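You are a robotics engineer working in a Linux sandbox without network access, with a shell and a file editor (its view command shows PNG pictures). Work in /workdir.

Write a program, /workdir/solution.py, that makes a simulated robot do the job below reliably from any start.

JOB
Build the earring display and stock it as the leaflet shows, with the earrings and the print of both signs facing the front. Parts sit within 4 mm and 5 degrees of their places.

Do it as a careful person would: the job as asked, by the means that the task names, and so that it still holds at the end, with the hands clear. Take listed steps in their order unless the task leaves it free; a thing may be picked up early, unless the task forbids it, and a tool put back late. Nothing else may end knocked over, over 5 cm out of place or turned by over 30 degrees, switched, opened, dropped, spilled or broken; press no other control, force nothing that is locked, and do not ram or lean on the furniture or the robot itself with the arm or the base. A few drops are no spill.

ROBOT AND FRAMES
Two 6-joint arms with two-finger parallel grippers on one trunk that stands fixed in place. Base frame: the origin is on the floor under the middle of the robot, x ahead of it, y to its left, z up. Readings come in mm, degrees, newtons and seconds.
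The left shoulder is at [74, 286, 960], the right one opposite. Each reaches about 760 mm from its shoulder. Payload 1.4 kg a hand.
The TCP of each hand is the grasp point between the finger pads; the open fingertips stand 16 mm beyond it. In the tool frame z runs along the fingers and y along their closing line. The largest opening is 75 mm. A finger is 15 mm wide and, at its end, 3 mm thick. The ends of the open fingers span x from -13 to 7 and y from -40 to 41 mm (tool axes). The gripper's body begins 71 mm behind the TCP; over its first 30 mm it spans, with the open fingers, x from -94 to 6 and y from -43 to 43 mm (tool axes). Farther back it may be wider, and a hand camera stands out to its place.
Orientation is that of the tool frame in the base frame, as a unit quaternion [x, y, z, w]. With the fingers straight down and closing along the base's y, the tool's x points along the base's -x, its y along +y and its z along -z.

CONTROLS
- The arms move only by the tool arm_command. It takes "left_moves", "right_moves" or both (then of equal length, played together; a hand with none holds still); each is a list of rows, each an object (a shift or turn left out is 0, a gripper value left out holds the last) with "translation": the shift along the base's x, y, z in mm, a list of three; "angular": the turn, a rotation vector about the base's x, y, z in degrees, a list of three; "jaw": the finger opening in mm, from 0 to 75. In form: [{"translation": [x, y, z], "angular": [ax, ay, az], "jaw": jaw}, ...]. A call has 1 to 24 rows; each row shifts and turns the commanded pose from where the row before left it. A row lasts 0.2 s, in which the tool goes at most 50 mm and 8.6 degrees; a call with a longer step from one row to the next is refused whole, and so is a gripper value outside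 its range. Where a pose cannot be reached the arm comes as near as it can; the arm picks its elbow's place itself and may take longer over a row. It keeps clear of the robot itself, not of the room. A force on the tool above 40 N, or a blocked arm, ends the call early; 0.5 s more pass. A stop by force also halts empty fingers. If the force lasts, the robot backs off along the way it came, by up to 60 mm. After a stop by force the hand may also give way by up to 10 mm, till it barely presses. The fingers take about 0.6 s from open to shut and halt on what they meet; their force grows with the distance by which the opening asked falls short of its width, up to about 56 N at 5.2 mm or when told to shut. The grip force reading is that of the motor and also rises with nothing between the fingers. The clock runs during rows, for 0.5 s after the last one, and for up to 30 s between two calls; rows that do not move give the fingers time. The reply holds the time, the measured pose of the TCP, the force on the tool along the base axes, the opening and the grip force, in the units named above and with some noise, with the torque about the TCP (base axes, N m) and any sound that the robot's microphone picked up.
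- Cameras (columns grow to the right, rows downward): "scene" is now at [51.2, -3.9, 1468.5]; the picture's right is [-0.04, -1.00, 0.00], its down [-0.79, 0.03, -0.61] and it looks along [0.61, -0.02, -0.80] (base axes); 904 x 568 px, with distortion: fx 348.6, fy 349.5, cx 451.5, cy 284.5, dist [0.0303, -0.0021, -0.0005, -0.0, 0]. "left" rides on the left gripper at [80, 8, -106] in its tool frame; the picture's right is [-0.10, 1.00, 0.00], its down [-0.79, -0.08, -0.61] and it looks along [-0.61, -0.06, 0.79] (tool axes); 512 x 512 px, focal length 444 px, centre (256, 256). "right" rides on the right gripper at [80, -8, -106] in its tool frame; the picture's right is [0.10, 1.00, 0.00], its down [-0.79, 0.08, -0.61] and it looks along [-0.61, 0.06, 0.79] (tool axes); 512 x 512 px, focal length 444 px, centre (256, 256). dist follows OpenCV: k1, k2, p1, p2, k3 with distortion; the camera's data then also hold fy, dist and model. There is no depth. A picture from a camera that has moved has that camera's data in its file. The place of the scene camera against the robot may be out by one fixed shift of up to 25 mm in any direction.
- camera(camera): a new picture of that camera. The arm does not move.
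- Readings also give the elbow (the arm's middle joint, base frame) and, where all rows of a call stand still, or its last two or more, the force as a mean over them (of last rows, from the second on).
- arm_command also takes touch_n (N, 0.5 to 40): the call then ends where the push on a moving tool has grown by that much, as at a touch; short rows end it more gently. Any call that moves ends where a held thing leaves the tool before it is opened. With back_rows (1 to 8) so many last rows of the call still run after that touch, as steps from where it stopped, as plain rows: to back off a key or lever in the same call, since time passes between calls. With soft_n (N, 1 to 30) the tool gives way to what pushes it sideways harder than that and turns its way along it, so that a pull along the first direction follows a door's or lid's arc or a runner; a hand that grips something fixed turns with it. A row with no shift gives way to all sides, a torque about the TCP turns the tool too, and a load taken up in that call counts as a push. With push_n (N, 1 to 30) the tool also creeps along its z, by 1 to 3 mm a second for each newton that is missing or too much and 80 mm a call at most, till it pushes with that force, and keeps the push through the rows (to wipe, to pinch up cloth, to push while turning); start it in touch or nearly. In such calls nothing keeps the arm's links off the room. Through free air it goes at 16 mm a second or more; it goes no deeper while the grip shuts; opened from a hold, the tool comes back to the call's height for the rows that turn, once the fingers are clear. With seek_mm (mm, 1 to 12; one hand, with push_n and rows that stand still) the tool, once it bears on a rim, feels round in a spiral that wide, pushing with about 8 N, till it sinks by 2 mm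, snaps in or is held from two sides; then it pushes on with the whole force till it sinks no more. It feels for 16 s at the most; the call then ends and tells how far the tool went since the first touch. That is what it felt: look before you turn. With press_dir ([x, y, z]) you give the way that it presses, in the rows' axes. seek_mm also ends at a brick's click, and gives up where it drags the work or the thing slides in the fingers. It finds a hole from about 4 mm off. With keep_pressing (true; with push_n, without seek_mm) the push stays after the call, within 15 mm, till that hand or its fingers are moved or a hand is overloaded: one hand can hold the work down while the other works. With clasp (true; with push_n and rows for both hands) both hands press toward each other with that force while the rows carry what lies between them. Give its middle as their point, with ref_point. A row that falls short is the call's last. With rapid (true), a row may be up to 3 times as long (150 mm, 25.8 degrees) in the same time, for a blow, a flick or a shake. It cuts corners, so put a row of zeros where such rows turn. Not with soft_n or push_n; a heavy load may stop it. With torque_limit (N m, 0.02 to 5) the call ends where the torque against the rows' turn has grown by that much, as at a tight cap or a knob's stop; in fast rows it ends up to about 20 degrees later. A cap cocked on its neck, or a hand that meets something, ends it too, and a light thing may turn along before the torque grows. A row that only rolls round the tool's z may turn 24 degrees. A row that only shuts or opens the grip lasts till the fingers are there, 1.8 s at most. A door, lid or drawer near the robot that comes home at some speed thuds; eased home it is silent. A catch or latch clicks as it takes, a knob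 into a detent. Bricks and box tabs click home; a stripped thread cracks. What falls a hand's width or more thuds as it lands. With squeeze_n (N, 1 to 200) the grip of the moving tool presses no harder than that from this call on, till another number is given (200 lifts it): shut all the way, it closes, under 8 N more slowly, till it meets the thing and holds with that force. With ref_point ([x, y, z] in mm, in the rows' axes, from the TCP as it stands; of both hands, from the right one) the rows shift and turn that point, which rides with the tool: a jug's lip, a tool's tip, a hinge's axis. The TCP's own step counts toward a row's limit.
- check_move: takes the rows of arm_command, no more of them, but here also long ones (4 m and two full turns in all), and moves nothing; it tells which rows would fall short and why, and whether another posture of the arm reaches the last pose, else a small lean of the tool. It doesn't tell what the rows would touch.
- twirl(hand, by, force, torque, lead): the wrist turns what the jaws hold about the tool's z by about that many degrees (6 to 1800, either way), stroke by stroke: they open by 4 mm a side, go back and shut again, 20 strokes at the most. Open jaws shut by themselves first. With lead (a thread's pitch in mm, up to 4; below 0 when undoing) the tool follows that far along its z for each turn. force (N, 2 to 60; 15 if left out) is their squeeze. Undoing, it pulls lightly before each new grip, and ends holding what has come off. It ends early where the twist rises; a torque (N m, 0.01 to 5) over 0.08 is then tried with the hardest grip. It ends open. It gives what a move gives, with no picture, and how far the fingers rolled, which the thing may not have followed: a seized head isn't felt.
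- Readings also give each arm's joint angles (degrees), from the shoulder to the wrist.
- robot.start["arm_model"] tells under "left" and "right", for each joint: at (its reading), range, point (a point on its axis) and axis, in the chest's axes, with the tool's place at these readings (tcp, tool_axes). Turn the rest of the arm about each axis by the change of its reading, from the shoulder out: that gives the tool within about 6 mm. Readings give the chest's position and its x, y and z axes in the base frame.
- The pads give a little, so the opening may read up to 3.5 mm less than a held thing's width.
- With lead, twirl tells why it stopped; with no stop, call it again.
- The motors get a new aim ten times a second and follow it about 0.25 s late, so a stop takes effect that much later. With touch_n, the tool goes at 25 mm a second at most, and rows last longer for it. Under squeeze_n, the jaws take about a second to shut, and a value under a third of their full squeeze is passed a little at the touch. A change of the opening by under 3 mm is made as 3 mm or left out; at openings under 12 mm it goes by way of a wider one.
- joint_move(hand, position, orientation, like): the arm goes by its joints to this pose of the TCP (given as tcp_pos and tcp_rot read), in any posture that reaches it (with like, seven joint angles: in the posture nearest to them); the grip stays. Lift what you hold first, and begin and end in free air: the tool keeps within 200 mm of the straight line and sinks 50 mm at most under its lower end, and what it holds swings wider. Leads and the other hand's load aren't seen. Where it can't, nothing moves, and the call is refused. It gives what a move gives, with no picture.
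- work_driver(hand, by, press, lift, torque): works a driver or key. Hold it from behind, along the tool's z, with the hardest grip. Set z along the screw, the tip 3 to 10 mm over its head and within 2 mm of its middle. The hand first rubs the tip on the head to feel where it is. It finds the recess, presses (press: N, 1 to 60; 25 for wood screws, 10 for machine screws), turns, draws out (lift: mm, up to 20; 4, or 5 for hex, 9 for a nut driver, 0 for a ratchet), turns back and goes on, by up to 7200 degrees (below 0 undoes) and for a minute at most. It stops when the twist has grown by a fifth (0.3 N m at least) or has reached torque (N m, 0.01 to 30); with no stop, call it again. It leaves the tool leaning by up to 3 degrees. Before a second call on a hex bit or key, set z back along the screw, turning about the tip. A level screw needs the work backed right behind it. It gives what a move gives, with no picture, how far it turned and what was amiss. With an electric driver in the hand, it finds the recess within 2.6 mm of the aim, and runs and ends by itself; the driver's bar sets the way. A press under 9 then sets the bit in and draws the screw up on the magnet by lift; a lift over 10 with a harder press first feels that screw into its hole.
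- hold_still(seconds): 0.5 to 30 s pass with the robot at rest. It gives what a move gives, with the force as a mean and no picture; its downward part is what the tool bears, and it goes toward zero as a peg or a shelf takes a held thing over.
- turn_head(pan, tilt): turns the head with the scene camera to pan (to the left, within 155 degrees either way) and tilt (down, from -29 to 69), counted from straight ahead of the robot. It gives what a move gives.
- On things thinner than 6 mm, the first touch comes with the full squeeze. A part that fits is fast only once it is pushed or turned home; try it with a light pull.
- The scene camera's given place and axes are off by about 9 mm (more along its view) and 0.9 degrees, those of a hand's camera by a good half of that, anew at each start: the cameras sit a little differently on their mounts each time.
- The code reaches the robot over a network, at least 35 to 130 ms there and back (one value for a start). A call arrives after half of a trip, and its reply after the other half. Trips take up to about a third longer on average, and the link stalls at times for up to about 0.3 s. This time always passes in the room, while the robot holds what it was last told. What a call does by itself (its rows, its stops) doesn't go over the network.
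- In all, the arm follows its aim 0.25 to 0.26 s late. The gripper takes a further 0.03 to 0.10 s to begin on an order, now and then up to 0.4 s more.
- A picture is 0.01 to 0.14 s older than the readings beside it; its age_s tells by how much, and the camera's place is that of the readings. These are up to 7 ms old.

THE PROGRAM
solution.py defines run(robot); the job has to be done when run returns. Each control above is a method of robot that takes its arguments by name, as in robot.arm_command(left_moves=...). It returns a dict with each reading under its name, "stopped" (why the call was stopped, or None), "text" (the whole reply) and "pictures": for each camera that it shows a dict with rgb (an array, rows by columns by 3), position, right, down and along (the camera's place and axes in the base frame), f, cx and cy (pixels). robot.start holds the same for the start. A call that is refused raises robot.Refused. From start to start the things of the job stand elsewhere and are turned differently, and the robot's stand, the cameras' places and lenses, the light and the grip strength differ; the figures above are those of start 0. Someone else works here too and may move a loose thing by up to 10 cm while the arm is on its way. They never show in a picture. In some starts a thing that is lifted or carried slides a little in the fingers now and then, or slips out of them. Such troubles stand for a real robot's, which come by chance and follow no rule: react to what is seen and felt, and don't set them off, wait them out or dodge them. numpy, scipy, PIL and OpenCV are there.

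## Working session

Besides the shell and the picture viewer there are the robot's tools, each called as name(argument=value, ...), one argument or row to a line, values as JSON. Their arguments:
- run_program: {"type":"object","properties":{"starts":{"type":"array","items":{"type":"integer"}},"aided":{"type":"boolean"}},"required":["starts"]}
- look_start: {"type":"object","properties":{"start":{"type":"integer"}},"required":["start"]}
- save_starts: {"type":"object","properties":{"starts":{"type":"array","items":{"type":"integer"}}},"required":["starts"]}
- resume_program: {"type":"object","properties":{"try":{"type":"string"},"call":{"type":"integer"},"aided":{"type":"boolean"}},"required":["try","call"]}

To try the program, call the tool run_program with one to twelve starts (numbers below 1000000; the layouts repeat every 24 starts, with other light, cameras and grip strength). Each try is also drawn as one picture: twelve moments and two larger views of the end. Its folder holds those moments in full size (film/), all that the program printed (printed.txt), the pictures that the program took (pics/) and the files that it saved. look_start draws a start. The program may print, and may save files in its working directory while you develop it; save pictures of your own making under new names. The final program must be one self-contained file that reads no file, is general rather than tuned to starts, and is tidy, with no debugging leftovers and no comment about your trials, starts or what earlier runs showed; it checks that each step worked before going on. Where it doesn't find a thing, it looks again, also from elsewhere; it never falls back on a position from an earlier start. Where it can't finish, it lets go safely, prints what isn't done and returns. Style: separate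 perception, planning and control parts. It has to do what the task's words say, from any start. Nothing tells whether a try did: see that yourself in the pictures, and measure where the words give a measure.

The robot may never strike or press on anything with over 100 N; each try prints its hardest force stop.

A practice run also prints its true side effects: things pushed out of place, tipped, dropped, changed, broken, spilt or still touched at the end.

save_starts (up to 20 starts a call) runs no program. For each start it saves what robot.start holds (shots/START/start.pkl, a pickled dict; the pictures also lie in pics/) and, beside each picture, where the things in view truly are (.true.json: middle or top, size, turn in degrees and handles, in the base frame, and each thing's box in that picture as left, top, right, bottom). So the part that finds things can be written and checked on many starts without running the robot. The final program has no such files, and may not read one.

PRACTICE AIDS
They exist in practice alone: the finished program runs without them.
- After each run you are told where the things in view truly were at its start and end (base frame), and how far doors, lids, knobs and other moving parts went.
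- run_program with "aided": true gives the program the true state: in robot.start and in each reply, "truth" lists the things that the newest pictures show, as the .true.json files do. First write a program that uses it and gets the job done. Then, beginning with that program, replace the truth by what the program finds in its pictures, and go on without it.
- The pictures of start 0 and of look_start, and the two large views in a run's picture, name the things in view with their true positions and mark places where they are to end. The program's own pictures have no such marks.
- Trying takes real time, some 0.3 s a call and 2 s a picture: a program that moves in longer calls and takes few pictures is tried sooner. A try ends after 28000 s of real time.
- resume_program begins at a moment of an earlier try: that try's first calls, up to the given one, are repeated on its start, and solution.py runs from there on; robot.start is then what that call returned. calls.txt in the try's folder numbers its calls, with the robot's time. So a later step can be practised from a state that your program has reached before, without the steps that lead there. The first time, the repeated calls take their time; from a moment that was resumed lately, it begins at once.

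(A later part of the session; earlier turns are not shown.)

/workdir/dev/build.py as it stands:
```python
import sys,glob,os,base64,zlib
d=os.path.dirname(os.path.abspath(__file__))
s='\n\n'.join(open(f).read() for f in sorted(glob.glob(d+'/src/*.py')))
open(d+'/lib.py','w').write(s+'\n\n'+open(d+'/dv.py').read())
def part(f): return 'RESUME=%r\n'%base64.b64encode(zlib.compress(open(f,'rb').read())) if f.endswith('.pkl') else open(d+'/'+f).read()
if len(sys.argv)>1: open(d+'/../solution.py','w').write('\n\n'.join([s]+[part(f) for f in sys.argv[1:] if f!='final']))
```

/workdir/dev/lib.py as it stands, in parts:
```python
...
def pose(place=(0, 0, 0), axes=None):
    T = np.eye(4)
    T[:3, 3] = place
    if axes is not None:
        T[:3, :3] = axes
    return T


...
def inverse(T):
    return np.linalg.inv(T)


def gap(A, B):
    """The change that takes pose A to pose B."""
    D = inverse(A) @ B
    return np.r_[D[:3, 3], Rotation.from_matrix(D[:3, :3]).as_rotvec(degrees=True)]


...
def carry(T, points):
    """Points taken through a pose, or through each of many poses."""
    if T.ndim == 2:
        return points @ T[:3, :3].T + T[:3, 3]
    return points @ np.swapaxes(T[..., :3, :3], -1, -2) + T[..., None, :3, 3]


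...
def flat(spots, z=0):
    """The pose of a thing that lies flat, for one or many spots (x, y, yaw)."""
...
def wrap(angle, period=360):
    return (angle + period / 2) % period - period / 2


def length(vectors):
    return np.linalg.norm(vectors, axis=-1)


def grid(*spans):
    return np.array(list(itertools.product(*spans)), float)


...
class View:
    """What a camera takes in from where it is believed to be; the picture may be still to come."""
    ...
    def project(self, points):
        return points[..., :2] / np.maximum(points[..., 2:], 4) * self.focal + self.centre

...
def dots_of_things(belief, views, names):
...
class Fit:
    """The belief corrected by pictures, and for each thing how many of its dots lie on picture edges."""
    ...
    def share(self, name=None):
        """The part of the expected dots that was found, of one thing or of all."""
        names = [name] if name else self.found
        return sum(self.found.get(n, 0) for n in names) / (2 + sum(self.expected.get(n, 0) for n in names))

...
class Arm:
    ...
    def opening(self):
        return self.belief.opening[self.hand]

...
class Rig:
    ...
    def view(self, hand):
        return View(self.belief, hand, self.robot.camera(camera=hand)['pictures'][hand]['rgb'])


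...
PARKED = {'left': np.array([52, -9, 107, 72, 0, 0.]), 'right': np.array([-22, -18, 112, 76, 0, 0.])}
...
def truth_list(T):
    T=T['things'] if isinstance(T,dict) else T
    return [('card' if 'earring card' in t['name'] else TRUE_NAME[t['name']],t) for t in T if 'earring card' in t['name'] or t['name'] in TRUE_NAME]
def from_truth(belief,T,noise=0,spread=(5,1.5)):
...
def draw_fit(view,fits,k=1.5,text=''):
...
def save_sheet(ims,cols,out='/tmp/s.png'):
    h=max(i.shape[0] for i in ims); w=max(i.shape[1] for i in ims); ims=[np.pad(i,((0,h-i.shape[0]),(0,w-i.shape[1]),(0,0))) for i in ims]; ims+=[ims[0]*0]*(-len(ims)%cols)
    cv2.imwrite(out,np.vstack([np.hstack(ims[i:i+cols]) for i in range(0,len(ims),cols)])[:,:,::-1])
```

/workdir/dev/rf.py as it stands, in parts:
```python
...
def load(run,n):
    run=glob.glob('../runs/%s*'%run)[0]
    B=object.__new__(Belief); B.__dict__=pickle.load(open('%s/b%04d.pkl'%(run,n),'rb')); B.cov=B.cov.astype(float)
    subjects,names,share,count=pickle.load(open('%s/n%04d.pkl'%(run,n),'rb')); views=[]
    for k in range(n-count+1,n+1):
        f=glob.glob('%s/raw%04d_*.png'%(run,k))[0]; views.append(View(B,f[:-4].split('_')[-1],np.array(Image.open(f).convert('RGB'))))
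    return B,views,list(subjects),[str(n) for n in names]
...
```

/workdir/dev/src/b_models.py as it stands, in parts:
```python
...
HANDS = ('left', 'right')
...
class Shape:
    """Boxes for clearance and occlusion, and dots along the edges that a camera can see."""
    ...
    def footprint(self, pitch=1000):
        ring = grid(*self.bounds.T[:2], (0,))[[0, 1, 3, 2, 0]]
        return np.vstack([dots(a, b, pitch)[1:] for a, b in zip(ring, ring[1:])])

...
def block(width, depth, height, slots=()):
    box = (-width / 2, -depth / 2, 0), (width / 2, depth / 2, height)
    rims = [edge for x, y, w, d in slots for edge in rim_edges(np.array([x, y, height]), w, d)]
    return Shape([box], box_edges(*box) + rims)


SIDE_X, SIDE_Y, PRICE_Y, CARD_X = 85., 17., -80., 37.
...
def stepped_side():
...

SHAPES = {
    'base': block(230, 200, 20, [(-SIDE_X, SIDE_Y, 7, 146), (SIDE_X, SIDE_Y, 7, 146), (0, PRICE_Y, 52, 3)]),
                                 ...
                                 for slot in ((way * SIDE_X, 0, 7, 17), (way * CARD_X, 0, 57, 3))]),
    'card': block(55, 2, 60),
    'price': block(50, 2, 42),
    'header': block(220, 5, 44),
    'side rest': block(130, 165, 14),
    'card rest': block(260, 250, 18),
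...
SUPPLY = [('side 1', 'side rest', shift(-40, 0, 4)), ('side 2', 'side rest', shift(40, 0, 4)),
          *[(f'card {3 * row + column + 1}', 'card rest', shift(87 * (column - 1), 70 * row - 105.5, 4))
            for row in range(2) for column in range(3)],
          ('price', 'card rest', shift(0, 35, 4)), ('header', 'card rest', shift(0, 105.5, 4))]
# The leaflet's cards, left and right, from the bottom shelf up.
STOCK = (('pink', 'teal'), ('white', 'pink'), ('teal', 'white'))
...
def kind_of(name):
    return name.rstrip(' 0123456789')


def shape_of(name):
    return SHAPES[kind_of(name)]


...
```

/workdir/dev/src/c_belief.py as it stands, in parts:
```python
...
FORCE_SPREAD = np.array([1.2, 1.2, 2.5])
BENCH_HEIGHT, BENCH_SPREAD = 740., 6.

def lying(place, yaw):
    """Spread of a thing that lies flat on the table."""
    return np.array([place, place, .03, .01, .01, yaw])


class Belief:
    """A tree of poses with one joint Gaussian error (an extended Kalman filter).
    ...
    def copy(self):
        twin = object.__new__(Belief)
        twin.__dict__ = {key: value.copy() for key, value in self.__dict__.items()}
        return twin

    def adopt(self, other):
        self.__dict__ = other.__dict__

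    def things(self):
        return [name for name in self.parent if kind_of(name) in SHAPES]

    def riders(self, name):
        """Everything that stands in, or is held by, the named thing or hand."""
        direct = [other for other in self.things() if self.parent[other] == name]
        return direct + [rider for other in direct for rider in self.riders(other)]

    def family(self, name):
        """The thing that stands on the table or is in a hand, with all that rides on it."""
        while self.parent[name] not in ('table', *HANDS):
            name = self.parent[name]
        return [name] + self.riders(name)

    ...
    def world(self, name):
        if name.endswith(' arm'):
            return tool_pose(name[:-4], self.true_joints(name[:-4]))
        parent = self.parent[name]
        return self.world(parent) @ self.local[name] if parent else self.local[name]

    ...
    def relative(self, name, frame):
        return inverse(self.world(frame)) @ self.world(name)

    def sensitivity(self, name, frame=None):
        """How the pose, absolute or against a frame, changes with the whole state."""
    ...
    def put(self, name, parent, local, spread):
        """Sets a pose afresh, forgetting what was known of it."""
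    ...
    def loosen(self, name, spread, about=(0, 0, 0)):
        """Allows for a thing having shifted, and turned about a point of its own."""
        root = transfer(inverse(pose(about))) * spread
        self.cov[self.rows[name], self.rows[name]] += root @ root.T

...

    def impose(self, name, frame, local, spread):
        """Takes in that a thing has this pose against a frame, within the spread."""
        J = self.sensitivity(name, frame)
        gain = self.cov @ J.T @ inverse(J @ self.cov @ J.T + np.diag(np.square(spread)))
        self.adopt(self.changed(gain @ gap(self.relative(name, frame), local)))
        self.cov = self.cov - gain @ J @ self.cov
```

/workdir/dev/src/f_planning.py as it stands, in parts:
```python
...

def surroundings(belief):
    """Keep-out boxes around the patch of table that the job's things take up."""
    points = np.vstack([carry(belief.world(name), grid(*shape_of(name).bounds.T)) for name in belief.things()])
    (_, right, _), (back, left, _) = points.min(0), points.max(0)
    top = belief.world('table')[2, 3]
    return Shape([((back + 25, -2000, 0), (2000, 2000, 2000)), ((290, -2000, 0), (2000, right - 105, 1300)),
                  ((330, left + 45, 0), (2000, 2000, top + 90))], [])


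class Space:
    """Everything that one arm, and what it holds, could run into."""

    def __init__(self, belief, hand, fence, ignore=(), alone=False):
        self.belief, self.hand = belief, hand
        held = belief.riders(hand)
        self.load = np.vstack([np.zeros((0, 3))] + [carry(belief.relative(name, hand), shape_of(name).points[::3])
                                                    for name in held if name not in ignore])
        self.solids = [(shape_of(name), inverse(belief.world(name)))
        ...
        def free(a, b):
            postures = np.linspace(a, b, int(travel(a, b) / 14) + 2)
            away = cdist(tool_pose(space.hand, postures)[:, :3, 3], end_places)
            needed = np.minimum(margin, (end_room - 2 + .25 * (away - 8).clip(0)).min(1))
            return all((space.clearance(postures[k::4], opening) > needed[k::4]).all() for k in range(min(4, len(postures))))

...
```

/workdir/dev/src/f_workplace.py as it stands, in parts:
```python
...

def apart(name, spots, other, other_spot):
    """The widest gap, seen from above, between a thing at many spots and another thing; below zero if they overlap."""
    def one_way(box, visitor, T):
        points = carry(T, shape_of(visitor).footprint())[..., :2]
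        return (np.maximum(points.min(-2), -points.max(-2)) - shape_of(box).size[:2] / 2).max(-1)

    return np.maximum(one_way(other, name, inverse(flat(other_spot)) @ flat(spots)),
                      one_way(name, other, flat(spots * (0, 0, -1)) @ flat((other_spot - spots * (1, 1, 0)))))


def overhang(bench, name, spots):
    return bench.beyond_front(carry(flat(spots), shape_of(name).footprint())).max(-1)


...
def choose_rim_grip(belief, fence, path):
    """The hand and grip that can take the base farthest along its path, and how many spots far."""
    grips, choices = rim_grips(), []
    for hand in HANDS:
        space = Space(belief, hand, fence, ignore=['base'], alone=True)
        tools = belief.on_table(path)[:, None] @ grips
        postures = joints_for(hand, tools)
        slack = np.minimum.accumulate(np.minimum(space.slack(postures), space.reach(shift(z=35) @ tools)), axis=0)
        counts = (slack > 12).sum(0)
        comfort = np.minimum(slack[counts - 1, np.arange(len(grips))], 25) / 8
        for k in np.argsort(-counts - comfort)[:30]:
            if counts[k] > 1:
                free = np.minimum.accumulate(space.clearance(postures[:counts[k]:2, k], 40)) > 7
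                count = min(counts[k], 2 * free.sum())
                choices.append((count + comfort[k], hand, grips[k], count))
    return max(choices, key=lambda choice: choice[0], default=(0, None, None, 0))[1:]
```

run_program(
  starts=[2],
  aided=true,
)

```text
start 2: the program crashed; ended at 69 s after 45 calls; force stops 0; side effects: none; picture: runs/021_start2/film.png
truly, at the start (base frame, mm): display base middle [637.0, 60.0, 750.0], turned 107.0 degrees; display shelf middle [447.0, 363.0, 746.0], turned -90.0 degrees; display shelf middle [648.0, 431.0, 746.0], turned 160.0 degrees; display shelf middle [469.0, 74.0, 746.0], turned -89.0 degrees; pink earring card middle [494.0, -245.0, 774.0], turned -92.0 degrees; teal earring card middle [427.0, -155.0, 774.0], turned -92.0 degrees; white earring card middle [490.0, -331.0, 774.0], turned -92.0 degrees; pink earring card middle [420.0, -329.0, 774.0], turned -92.0 degrees; teal earring card middle [497.0, -158.0, 774.0], turned -92.0 degrees; white earring card middle [424.0, -242.0, 774.0], turned -92.0 degrees; header sign middle [635.0, -250.0, 766.0], turned -92.0 degrees; price sign middle [565.0, -247.0, 765.0], turned -92.0 degrees; floor fan vanes middle [537.0, -616.0, 990.0], turned to 0.0 degrees (shut 0.0, open 180.0); card rest middle [530.0, -246.0, 749.0], turned -92.0 degrees
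truly, at the end (base frame, mm): display base middle [583.0, 36.0, 750.0], turned 107.0 degrees; stepped side middle [698.0, 326.0, 851.0], turned -93.0 degrees; stepped side middle [693.0, 246.0, 851.0], turned -93.0 degrees; display shelf middle [447.0, 363.0, 746.0], turned -90.0 degrees; display shelf middle [498.0, 352.0, 746.0], turned -90.0 degrees; pink earring card middle [494.0, -245.0, 774.0], turned -92.0 degrees; teal earring card middle [427.0, -155.0, 774.0], turned -92.0 degrees; white earring card middle [490.0, -331.0, 774.0], turned -92.0 degrees; pink earring card middle [420.0, -329.0, 774.0], turned -92.0 degrees; teal earring card middle [497.0, -158.0, 774.0], turned -92.0 degrees; white earring card middle [424.0, -242.0, 774.0], turned -92.0 degrees; header sign middle [635.0, -250.0, 766.0], turned -92.0 degrees; price sign middle [565.0, -247.0, 765.0], turned -92.0 degrees; slotted rest middle [695.0, 286.0, 747.0], turned -93.0 degrees; floor fan vanes middle [537.0, -616.0, 990.0], turned to 0.0 degrees (shut 0.0, open 180.0); earring display leaflet middle [948.0, -77.0, 873.0], turned -88.0 degrees
truly, parts that move: floor fan vanes turns from 0 (shut) to 180 (open) degrees: 0 at the start, 0 to 0 on the way, 0 at the end
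left first 0.82 [ 0.07 -0.83  0.33 -2.58 -0.53  1.63] [ 0.46 -4.72 -3.66  0.06 -0.08 -0.61]
right first 0.75 [ 0.16 -0.29 -0.29 -1.68 -1.19  0.83] [-1.11  2.35 -5.52 -0.34 -0.17 -0.13]
checkpoint 20 t=33 
goal [430.  35. -90.] 73
PARK shelf 3 [471.1   73.21 -88.86] [510. 350. -90.] 1.7150350745916758 left
32 closed 35.30 60.70 [-1.,-0.8,1.3,0.1,-0.1,0.4]
35 held 35.30 [-1.5,-0.1,1.8,-0.,-0.3,0.3]
   laid [507.51 351.63 -89.96] [([447.0, 363.0, 746.0], -90.0, 0), ([648.0, 431.0, 746.0], 160.0, 0), ([498.0, 352.0, 746.0], -90.0, 0)]
42 RIM left 34 73 [101.8,-2.2,28.1] [0.,-0.5,-0.9]
45   look 0.28 s3.3 base=0.28/66 BAD
Traceback (most recent call last):
  File "solution.py", line 1939, in run
    try: go(robot)
         ~~^^^^^^^
  File "solution.py", line 1963, in go
    S.move_base(path); print('base',B.spot('base'),true_of(robot,'base'),'t',robot.t)
    ~~~~~~~~~~~^^^^^^
  File "solution.py", line 1815, in move_base
    self.pinch_rim(hand, grip)
    ~~~~~~~~~~~~~~^^^^^^^^^^^^
  File "solution.py", line 1835, in pinch_rim
    raise Setback('the base is not where it was')
<run_path>.Setback: the base is not where it was
```

View /workdir/runs/021_start2/film.png

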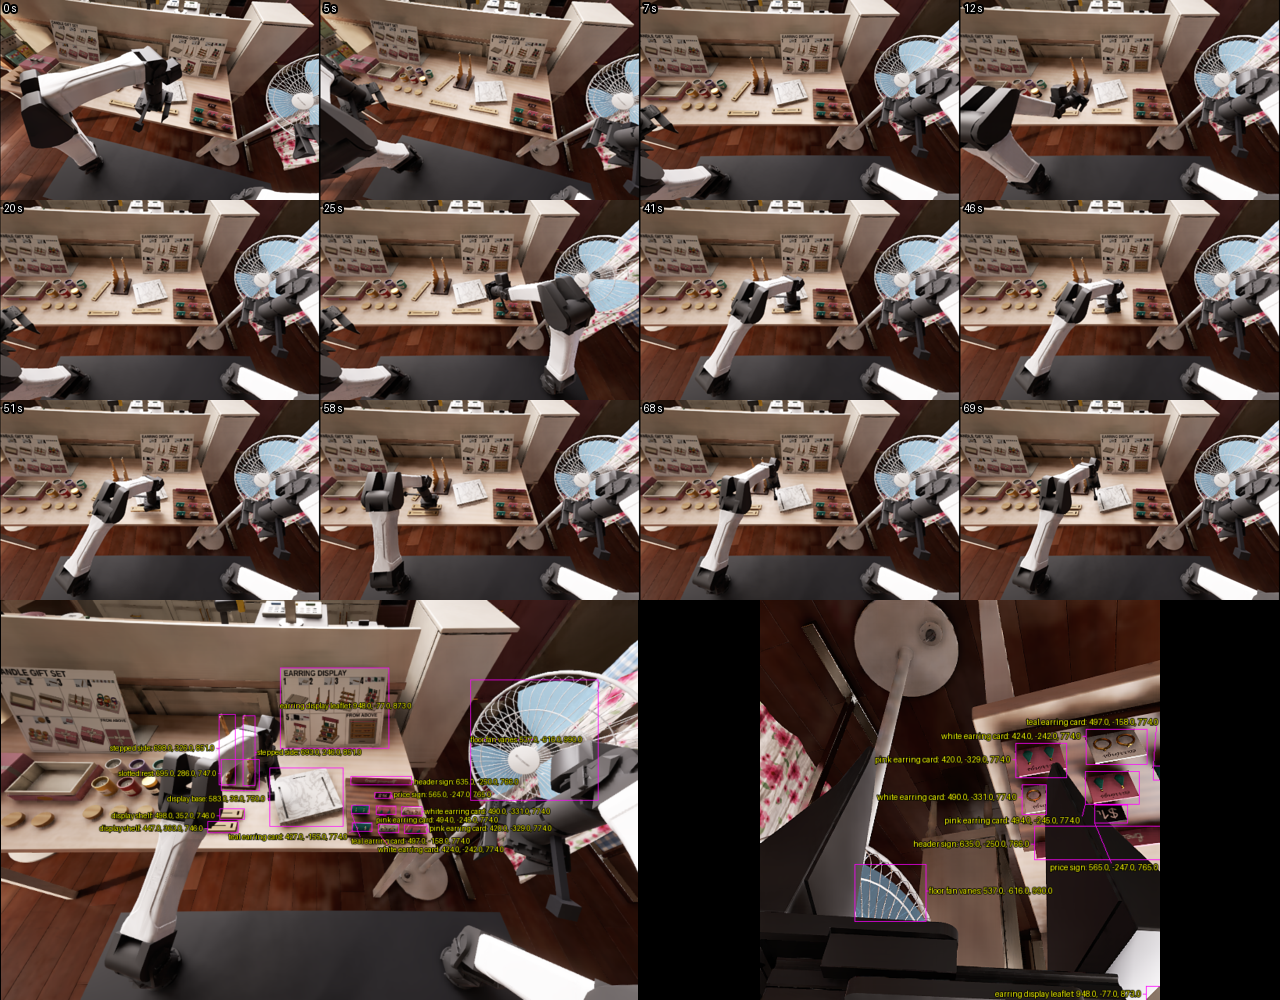

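```bash
cd /workdir/runs/021_start2; python3 - <<'E'
import pickle
for n,name,kw,r in pickle.load(open('log.pkl','rb')):
    T=r.get('truth'); T=T['things'] if isinstance(T,dict) else T
    if name=='camera': print(n,kw['camera'],round(r['time'],1),[t['centre'] for t in T if t['name']=='display base'])
E
ls fit*
```

```text
fit0023.jpg
fit0028.jpg
fit0031.jpg
fit0035.jpg
fit0042.jpg
fit0045.jpgTraceback (most recent call last):
  File "<stdin>", line 4, in <module>
KeyError: 'time'
```

```bash
cd /workdir/runs/021_start2; python3 - <<'E'
import pickle
for n,name,kw,r in pickle.load(open('log.pkl','rb')):
    T=r.get('truth') or []; T=T['things'] if isinstance(T,dict) else T
    if n>33: print(n,name,kw.get('camera'),r.get('time'),r.get('left_tcp_pos'),r.get('left_force'),[t['centre'] for t in T if t['name']=='display base'])
E
```

```text
34 arm_command None 51.5 [466.8, 81.4, 785.8] [0.6, -1.6, -2.3] [[637.0, 60.0, 750.0]]
35 camera left None None None [[637.0, 60.0, 750.0]]
36 arm_command None 55.1 [501.6, 351.5, 784.7] [3.2, 0.0, -1.4] [[637.0, 60.0, 750.0]]
37 arm_command None 56.4 [498.7, 353.0, 760.6] [-0.2, 0.7, 1.4] [[637.0, 60.0, 750.0]]
38 arm_command None 58.2 [498.1, 353.1, 754.0] [-3.9, -1.0, 3.7] [[637.0, 60.0, 750.0]]
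39 arm_command None 59.0 [497.2, 351.5, 754.9] [-4.9, -0.2, -1.2] [[637.0, 60.0, 750.0]]
40 arm_command None 60.0 [497.5, 351.9, 754.8] [-1.9, -0.6, -1.4] [[637.0, 60.0, 750.0]]
41 arm_command None 61.8 [497.4, 353.6, 787.3] [-0.2, 0.0, -2.1] [[637.0, 60.0, 750.0]]
42 camera left None None None [[637.0, 60.0, 750.0]]
43 arm_command None 63.1 [499.1, 353.7, 791.0] [3.3, -0.9, -1.6] [[637.0, 60.0, 750.0]]
44 arm_command None 68.4 [609.2, 161.2, 804.6] [-11.9, 3.7, -0.2] [[583.0, 36.0, 750.0]]
45 camera left None None None [[583.0, 36.0, 750.0]]
```

```bash
cd /workdir/dev; cat > s0.py <<'E'
from lib import *
def scene_of(run):
    for n,name,kw,r in pickle.load(open(f'../runs/{run}/log.pkl','rb')):
        if name=='camera' and kw['camera']=='scene':
            p=dict(r['pictures']['scene']); p['rgb']=cv2.imread(f'../runs/{run}/raw{n:04d}_scene.png')[:,:,::-1]; return p,r['truth']
def rect(p,z=752,k=2):
    xs=np.arange(950,230,-k); ys=np.arange(650,-620,-k); P=np.stack(np.broadcast_arrays(xs[:,None],ys[None],z),-1).reshape(-1,3).astype(float)
    R=np.array([p['right'],p['down'],p['along']]); c=(P-p['position'])@R.T
    u=cv2.projectPoints(c,np.zeros(3),np.zeros(3),np.array([[p['f'],0,p['cx']],[0,p['fy'],p['cy']],[0,0,1]]),np.array(p['dist'],float))[0].reshape(len(xs),len(ys),2).astype(np.float32)
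    return cv2.remap(np.ascontiguousarray(p['rgb']),u,None,cv2.INTER_CUBIC)
if __name__=='__main__':
    ims=[rect(scene_of(r)[0]) for r in ('021_start2','020_start13','020_start37')]
    for s in (0,4,7,8,10,16,20,21,23):
        ims.append(rect(pickle.load(open(f'../shots/{s}/start.pkl','rb'))['pictures']['scene']))
    save_sheet(ims,3)
E
python3 s0.py
```

```text
(no output)
```

View /tmp/s.png

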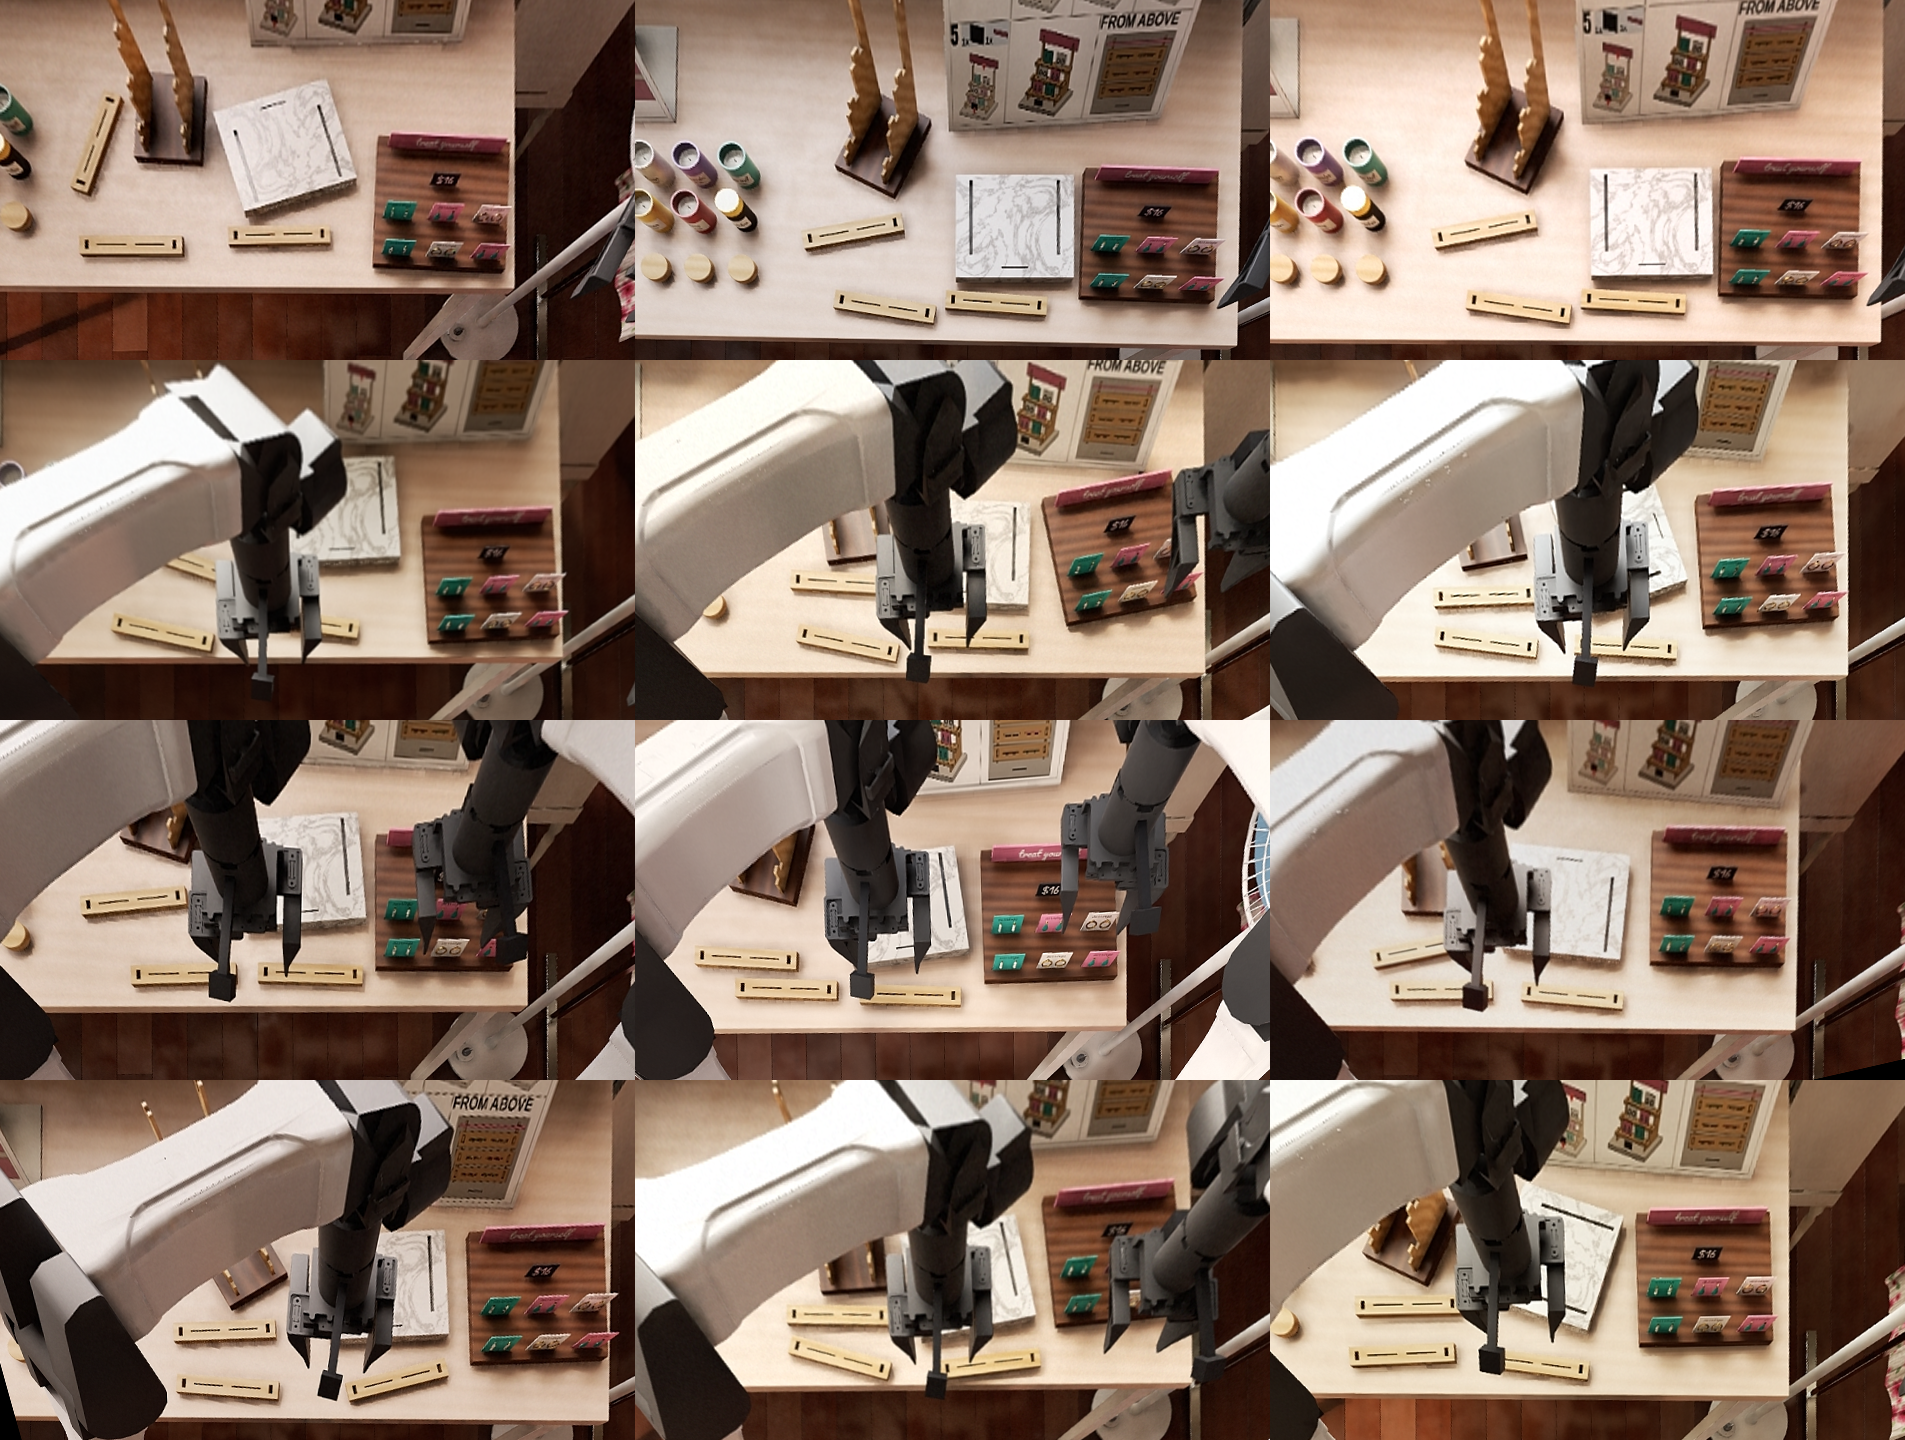

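```bash
cd /workdir/dev; grep -n "impose\|loosen_together\|surroundings" src/*.py | cut -c1-120; python3 - <<'E'
p='src/b_models.py'; s=open(p).read()
a=s.index("SHAPES = {"); b=s.index("    'card': block")
s=s[:a]+'''# Slots as (x, y, width, depth).
SLOTS = {'base': [(-SIDE_X, SIDE_Y, 7, 146), (SIDE_X, SIDE_Y, 7, 146), (0, PRICE_Y, 52, 3)],
         'shelf': [(-SIDE_X, 0, 7, 17), (SIDE_X, 0, 7, 17), (-CARD_X, 0, 57, 3), (CARD_X, 0, 57, 3)]}
SHAPES = {
    'base': block(230, 200, 20, SLOTS['base']),
    'side': stepped_side(),
    'shelf': block(200, 36, 12, SLOTS['shelf']),
'''+s[b:]
s=s.replace('''# The leaflet's cards,''','''SIDES, SHELVES, CARDS = ([f'{kind} {k + 1}' for k in range(count)] for kind, count in (('side', 2), ('shelf', 3), ('card', 6)))
# The leaflet's cards,''')
open(p,'w').write(s)
p='src/c_belief.py'; s=open(p).read()
a=s.index("    def impose(")
s=s[:a]+'''    def sighted(self, name, spot, camera):
        """Takes in that a camera sees a thing lie at a spot; that spot shares in the camera's error."""
        self.put(name, 'table', flat(spot), lying(100, 20))
        eye = self.relative(camera, name)[:3, 3]
        J = self.sensitivity(name, camera)
        J = np.vstack([J[:2] - np.outer(eye[:2] / eye[2], J[2]), J[5]])
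        self.cov = self.cov - self.cov @ J.T @ np.linalg.solve(J @ self.cov @ J.T + np.diag([9, 9, 2.]), J @ self.cov)
'''
s=s.replace("BENCH_HEIGHT, BENCH_SPREAD","SCENE_SPREAD = np.array([12, 12, 14, .7, .7, .7])\nBENCH_HEIGHT, BENCH_SPREAD",1)
s=s.replace('''        for hand in HANDS:
            self.offset[hand], self.lost''','''        self.put('head', None, np.eye(4), np.zeros(6))
        self.put('scene camera', 'head', np.eye(4), SCENE_SPREAD)
        for hand in HANDS:
            self.offset[hand], self.lost''')
open(p,'w').write(s)
E
cat > src/e_survey.py <<'E'
# ======================================================================================
# Perception: surveying the table with the scene camera
# ======================================================================================

GRAIN = 2.
MAP_CORNER, MAP_SHAPE = np.array([900., 700.]), (350, 700)
LOOSE_THINGS = ['card rest', 'side rest', 'base', *SHELVES]
IN_REST = {'side': [.3, .6, .1, .1, .6, .2], 'other': [.6, .3, .1, 1.5, .1, .4]}


def map_places(cells):
    return MAP_CORNER - GRAIN * cells


def map_cells(points):
    return (MAP_CORNER - points[..., :2]) / GRAIN


def stencil(kind):
    """A filter that answers to a thing seen from above: to its dark slots, or to a rest's dark outline."""
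    shape = SHAPES[kind]
    steps = GRAIN * np.arange(-(length(shape.size) // (2 * GRAIN) + 8), length(shape.size) // (2 * GRAIN) + 9)

    def box(x, y, width, depth, grown=0):
        across, along = (np.clip((size / 2 + grown - np.abs(steps + middle)) / GRAIN + .5, 0, 1)
                         for middle, size in ((x, width), (y, depth)))
        return np.outer(across, along)

    whole = (0, 0, *shape.size[:2])
    if kind in SLOTS:
        dark = sum(box(*slot) / np.sqrt(box(*slot).sum()) for slot in SLOTS[kind])
        light = box(*whole, -3) - sum(box(*slot, 4) for slot in SLOTS[kind]).clip(0, 1)
        return (dark / dark.sum() - 1.5 * light / light.sum()).astype(np.float32)
    dark, light = box(*whole) - box(*whole, -10), box(*whole, 12) - box(*whole)
    return (dark / dark.sum() - light / light.sum()).astype(np.float32)


class Survey:
    """One picture of the scene camera, and a map of the table made from it."""

    def __init__(self, belief, picture):
        self.belief = belief
        head = pose(picture['position'], np.c_[picture['right'], picture['down'], picture['along']])
        head[:3, :3] = Rotation.from_matrix(head[:3, :3]).as_matrix()
        belief.loosen('scene camera', SCENE_SPREAD * min(.3, .05 + length(gap(belief.local['head'], head)[3:]) / 60))
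        belief.local['head'] = head
        focal, centre, rgb = picture['f'], (picture['cx'], picture['cy']), np.ascontiguousarray(picture['rgb'])
        lens, plain = (np.array([[focal, 0, centre[0]], [0, fy, centre[1]], [0, 0, 1]]) for fy in (picture.get('fy', focal), focal))
        rgb = cv2.undistort(rgb, lens, np.array(picture.get('dist', np.zeros(5)), float), None, plain)
        self.view = View(belief, 'scene', rgb, focal, centre, rgb.shape[1::-1])

    def colours_at(self, points):
        pixels = self.view.project(carry(inverse(self.belief.world(self.view.frame)), points))
        return cv2.remap(self.view.image, pixels.astype(np.float32), None, cv2.INTER_LINEAR, borderMode=cv2.BORDER_REPLICATE)

    def from_above(self, height):
        """The logarithm of each colour, mapped for a plane at a height over the table."""
        places = map_places(np.moveaxis(np.indices(MAP_SHAPE), 0, -1))
        return np.log(15 + self.colours_at(np.dstack([places, np.full(MAP_SHAPE, self.belief.world('table')[2, 3] + height)])))

    def proposals(self, kind, count=8):
        """The spots that look most like a kind of thing."""
        light = self.from_above(SHAPES[kind].size[2] * (1 if kind in SLOTS else .6)).mean(2)
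        if kind in SLOTS:
            feature = cv2.morphologyEx(light, cv2.MORPH_BLACKHAT, np.ones((7, 7), np.uint8)).clip(0, .35)
        else:
            feature = -light.clip(*np.percentile(light, (35, 60)))
        pattern = cv2.GaussianBlur(stencil(kind), (0, 0), .8)
        yaws = np.arange(0, 360 if kind == 'base' else 180, 2.5)
        middle = (len(pattern) - 1) / 2
        scores = np.array([cv2.filter2D(feature, -1, cv2.warpAffine(pattern, cv2.getRotationMatrix2D((middle, middle), yaw, 1),
                                                                    pattern.shape)) for yaw in yaws])
        best, spots = scores.max(0), []
        for _ in range(count):
            cell = np.array(np.unravel_index(best.argmax(), MAP_SHAPE))
            spots.append(np.r_[map_places(cell), yaws[scores[:, cell[0], cell[1]].argmax()]])
            cv2.circle(best, cell[::-1].tolist(), 6, -9., -1)
        return spots

    def fit(self, belief, name):
        names = belief.family(name)
        return Fit(belief, lambda guess: dots_of_things(guess, [self.view], names))

    def in_place(self, name):
        """Whether a thing still is about where it was last seen."""
        trial = self.belief.copy()
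        trial.loosen(name, lying(2, .7))
        return self.fit(trial, name).share() > .45

    def search(self, name, others):
        """Looks for a thing all over the table, where none of the others is."""
        belief, kind, trials = self.belief, kind_of(name), []
        spots = [spot for spot in self.proposals(kind, 12)
                 if all(apart(name, spot, other, belief.spot(other)) > -8 for other in others)]
        for spot, spin in itertools.product(spots[:2], {'shelf': [0], 'card rest': [0, 90, 180, 270]}.get(kind, [0, 180])):
            trial = belief.copy()
            trial.sighted(name, spot + (0, 0, spin), self.view.frame)
            for part, rest, place in SUPPLY:
                if rest == name and part not in trial.parent:
                    trial.put(part, rest, place, IN_REST.get(kind_of(part), IN_REST['other']))
            trials.append(trial)
        if name in belief.parent and belief.riders(name):
            trials.append(belief.copy())
            trials[-1].loosen(name, lying(45, 4))
        best = max((self.fit(trial, name) for trial in trials), key=Fit.share, default=None)
        self.note(name, best, spots)
        if best is None or best.share() < .42:
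            return False
        belief.adopt(best.belief)
        belief.loosen(name, lying(2, .7))
        return True

    def note(self, *args):
        pass

    def locate(self):
        """Brings the places of all that lies on the table up to date, and tells what was not found."""
        lying_about = [name for name in LOOSE_THINGS if self.belief.parent.get(name, 'table') == 'table']
        found = [name for name in lying_about if name in self.belief.parent and self.in_place(name)]
        for name in lying_about:
            if name not in found and self.search(name, found):
                found.append(name)
        return [name for name in lying_about if name not in found]

    def card_colours(self):
        """The two greenest cards are teal, the two reddest pink."""
        face = grid(np.arange(-22, 23, 4), (-1,), np.arange(24, 57, 4))
        colours = self.colours_at(np.array([carry(self.belief.world(card), face) for card in CARDS]))
        redness = np.median(np.log((colours[..., 0] + 15) / (colours[..., 1] + 15)), axis=1)
        return {CARDS[k]: colour for k, colour in zip(redness.argsort(), ('teal', 'teal', 'white', 'white', 'pink', 'pink'))}

    def bench(self):
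        belief, logs = self.belief, self.from_above(0)
        points = np.vstack([carry(belief.world(name), grid(*shape_of(name).bounds.T)) for name in belief.things()])
        (front, right, _), (back, left, _) = points.min(0), points.max(0)
        (first_row, first), (_, last) = map_cells(np.array([[front + 15, left], [front, right]])).clip(0, None).astype(int)
        # The table's edge is where the light drops most, coming toward the robot.
        light = np.median(logs.mean(2)[first_row:, first:last], axis=1)
        edge = map_places(first_row + 3 + (light[:-6] - light[6:]).argmax())[0]
        smooth = cv2.GaussianBlur(logs, (0, 0), 1)
        busy = np.hypot(*np.gradient(smooth, axis=(0, 1))).max(2) > .045
        for name in SHELVES:
            outline = map_cells(carry(belief.world(name), shape_of(name).footprint() * (1.15, 2.1, 1)))
            busy &= cv2.fillConvexPoly(np.ones(MAP_SHAPE, np.uint8), outline[:, ::-1].astype(np.int32), 0) > 0
        return Bench(min(edge, front), back, left, right, belief.world('table')[2, 3], busy)


class Bench:
    """The patch of table that the job's things take up.  All that lies beyond it is to be left alone."""

    def __init__(self, front, back, left, right, top, busy):
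        self.front, self.left = front, left + 45
        self.free = GRAIN * cv2.distanceTransform((~busy).astype(np.uint8), cv2.DIST_L2, 3)
        self.fence = Shape([((back + 25, -2000, 0), (2000, 2000, 2000)), ((290, -2000, 0), (2000, right - 105, 1300)),
                            ((330, self.left, 0), (2000, 2000, top + 90))], [])

    def beyond_front(self, points):
        return self.front - points[..., 0]

    def room(self, points):
        """How far points are from the end of the bare table."""
        rows, columns = np.moveaxis(map_cells(points).astype(int).clip(0, np.subtract(MAP_SHAPE, 1)), -1, 0)
        return np.min([self.free[rows, columns] - 2, -self.beyond_front(points), self.left - points[..., 1]], axis=0)
E
python3 - <<'E'
p='/workdir/dev/src/f_planning.py'; s=open(p).read()
a=s.index("def surroundings"); b=s.index("class Space")
s=s[:a]+s[b:]
open(p,'w').write(s)
p='/workdir/dev/src/f_workplace.py'; s=open(p).read()
a=s.index("def apart("); b=s.index("def overhang")
ap=s[a:b]; s=s[:a]+s[b:]
open(p,'w').write(s)
open('/workdir/dev/src/b_models.py','a').write('\n\n'+ap.rstrip()+'\n')
E
cat > s1.py <<'E'
from s0 import *
def fresh(q=None):
    B=Belief()
    for h in HANDS: B.read[h]=PARKED[h].copy(); B.opening[h]=75
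    return B
def errs(B,T):
    out=''
    L=truth_list(T)
    for n in LOOSE_THINGS:
        if n not in B.parent: out+=' %s:NONE'%n; continue
        c=[t for k,t in L if k==kind_of(n)]
        if not c: out+=' %s:?'%n; continue
        sp=B.spot(n); t=min(c,key=lambda t:length(sp[:2]-t['centre'][:2])); out+=' %s:%s'%(n.replace('shelf','s'),fmt([np.r_[sp[:2]-t['centre'][:2],wrap(sp[2]-t['yaw'],180 if 'shelf' in n else 360)].round().astype(int)]))
    return out
def fmt(a): return ' '.join(np.array2string(x,precision=1,separator=',').replace(' ','') for x in a)
if __name__=='__main__':
    ims=[]
    for run in sys.argv[1:]:
        p,T=scene_of(run); B=fresh(); t=time.time(); S=Survey(B,p); sh=[]; Survey.note=lambda s,n,b,sp:sh.append(b.share() if b else 0)
        miss=S.locate(); print(run,miss,np.array(sh),errs(B,T),'t%.1f'%(time.time()-t))
        if not miss:
            be=S.bench(); c=S.card_colours(); print('   ',be.front,''.join(c[k][0] for k in CARDS),[S.in_place(n) for n in LOOSE_THINGS])
            f=Fit(B,lambda g:dots_of_things(g,[S.view],g.things())); ims.append(draw_fit(S.view,[f],2)[300:850,400:1500]); ims.append(cv2.resize(np.dstack([(be.free*6).clip(0,255).astype(np.uint8)]*3),(1100,550)))
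    save_sheet(ims[:4],2)
E
python3 build.py; python3 s1.py 021_start2 020_start37 020_start13 020_start61
```

```text
src/c_belief.py:115:    def loosen_together(self, changes):
src/c_belief.py:164:    def impose(self, name, frame, local, spread):
src/f_planning.py:11:def surroundings(belief):
src/h_skills.py:182:    belief.loosen_together(together)
021_start2 [] [0.75 0.71 0.75 0.77 0.74 0.74]  card rest:? side rest:? base:[0,26,1] s 1:[-2,23,1] s 2:[-5,25,1] s 3:[-5,27,1] t6.1
    368.0 twptpw [np.True_, np.True_, np.True_, np.True_, np.True_, np.True_]
020_start37 ['card rest', 'side rest'] [0.28 0.28 0.77 0.77 0.77 0.7 ]  card rest:NONE side rest:NONE base:[-8,-10,0] s 1:[-9,-10,0] s 2:[-7,-10,-1] s 3:[-7,-10,0] t5.7
020_start13 ['side rest'] [0.8  0.14 0.81 0.79 0.75 0.73]  card rest:? side rest:NONE base:[1,-6,-1] s 1:[1,-4,-1] s 2:[6,-6,-1] s 3:[5,-4,-1] t5.7
020_start61 ['card rest', 'side rest'] [0.28 0.22 0.8  0.77 0.73 0.7 ]  card rest:NONE side rest:NONE base:[2,5,0] s 1:[2,4,0] s 2:[1,5,0] s 3:[1,4,0] t6.2
```

```bash
cd /workdir/dev; cat > s2.py <<'E'
from s1 import *
ims=[]
for run in sys.argv[1:]:
    p,T=scene_of(run); B=fresh(); S=Survey(B,p); Bt=fresh(); from_truth(Bt,T)
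    light=S.from_above(10).mean(2); f=light.clip(*np.percentile(light,(35,60))); im=np.dstack([((f-f.min())/np.ptp(f)*255).astype(np.uint8)]*3)
    for k in ('card rest','side rest'):
        sp=S.proposals(k,4); print(k,Bt.spot(k),np.array(sp).tolist())
        for s in sp: cv2.polylines(im,[map_cells(carry(flat(s),SHAPES[k].footprint()))[:,::-1].astype(np.int32)],True,(255,0,0) if k[0]=='c' else (0,255,0),1)
    ims.append(im)
save_sheet(ims,2)
E
python3 s2.py 020_start37 020_start13
```

```text
card rest [ 479.16 -361.73  -91.  ] [[520.0, -698.0, 0.0], [534.0, -698.0, 0.0], [548.0, -698.0, 0.0], [562.0, -698.0, 0.0]]
side rest [ 653.5  163.  -116. ] [[202.0, -440.0, 0.0], [202.0, -426.0, 0.0], [202.0, -458.0, 0.0], [202.0, -476.0, 0.0]]
card rest [ 479.16 -361.73  -91.  ] [[266.0, -100.0, 0.0], [484.0, -388.0, 177.5], [266.0, -86.0, 0.0], [266.0, -124.0, 0.0]]
side rest [ 653.5  163.  -116. ] [[202.0, -238.0, 0.0], [202.0, -182.0, 0.0], [202.0, -198.0, 0.0], [202.0, -168.0, 0.0]]
```

View /tmp/s.png

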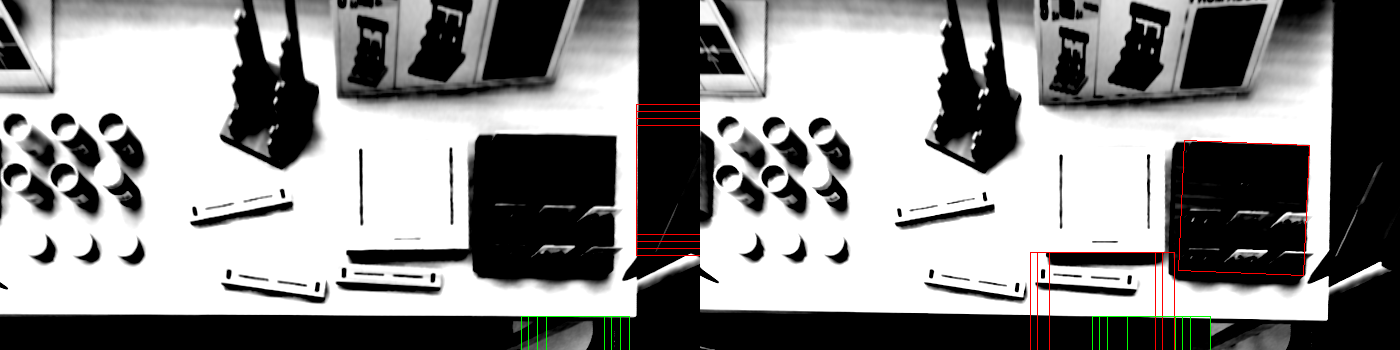

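```bash
cd /workdir/dev; cat > s2.py <<'E'
from s1 import *
ims=[]
P=[scene_of(r)[0] for r in ('020_start37','021_start2')]+[pickle.load(open(f'../shots/{s}/start.pkl','rb'))['pictures']['scene'] for s in (7,20)]
for p in P:
    B=fresh(); S=Survey(B,p); L=S.from_above(10); L=L-np.percentile(L,75,axis=(0,1))
    g=lambda a,lo,hi:np.dstack([((a-lo)/(hi-lo)*255).clip(0,255).astype(np.uint8)]*3)[30:330,100:650]
    ims+=[g(L[...,1],-2,0),g(L[...,1]-L[...,2],-.3,.6),g(L[...,0]-L[...,1],-.3,.6)]
save_sheet(ims,3)
E
python3 s2.py
```

```text
(no output)
```

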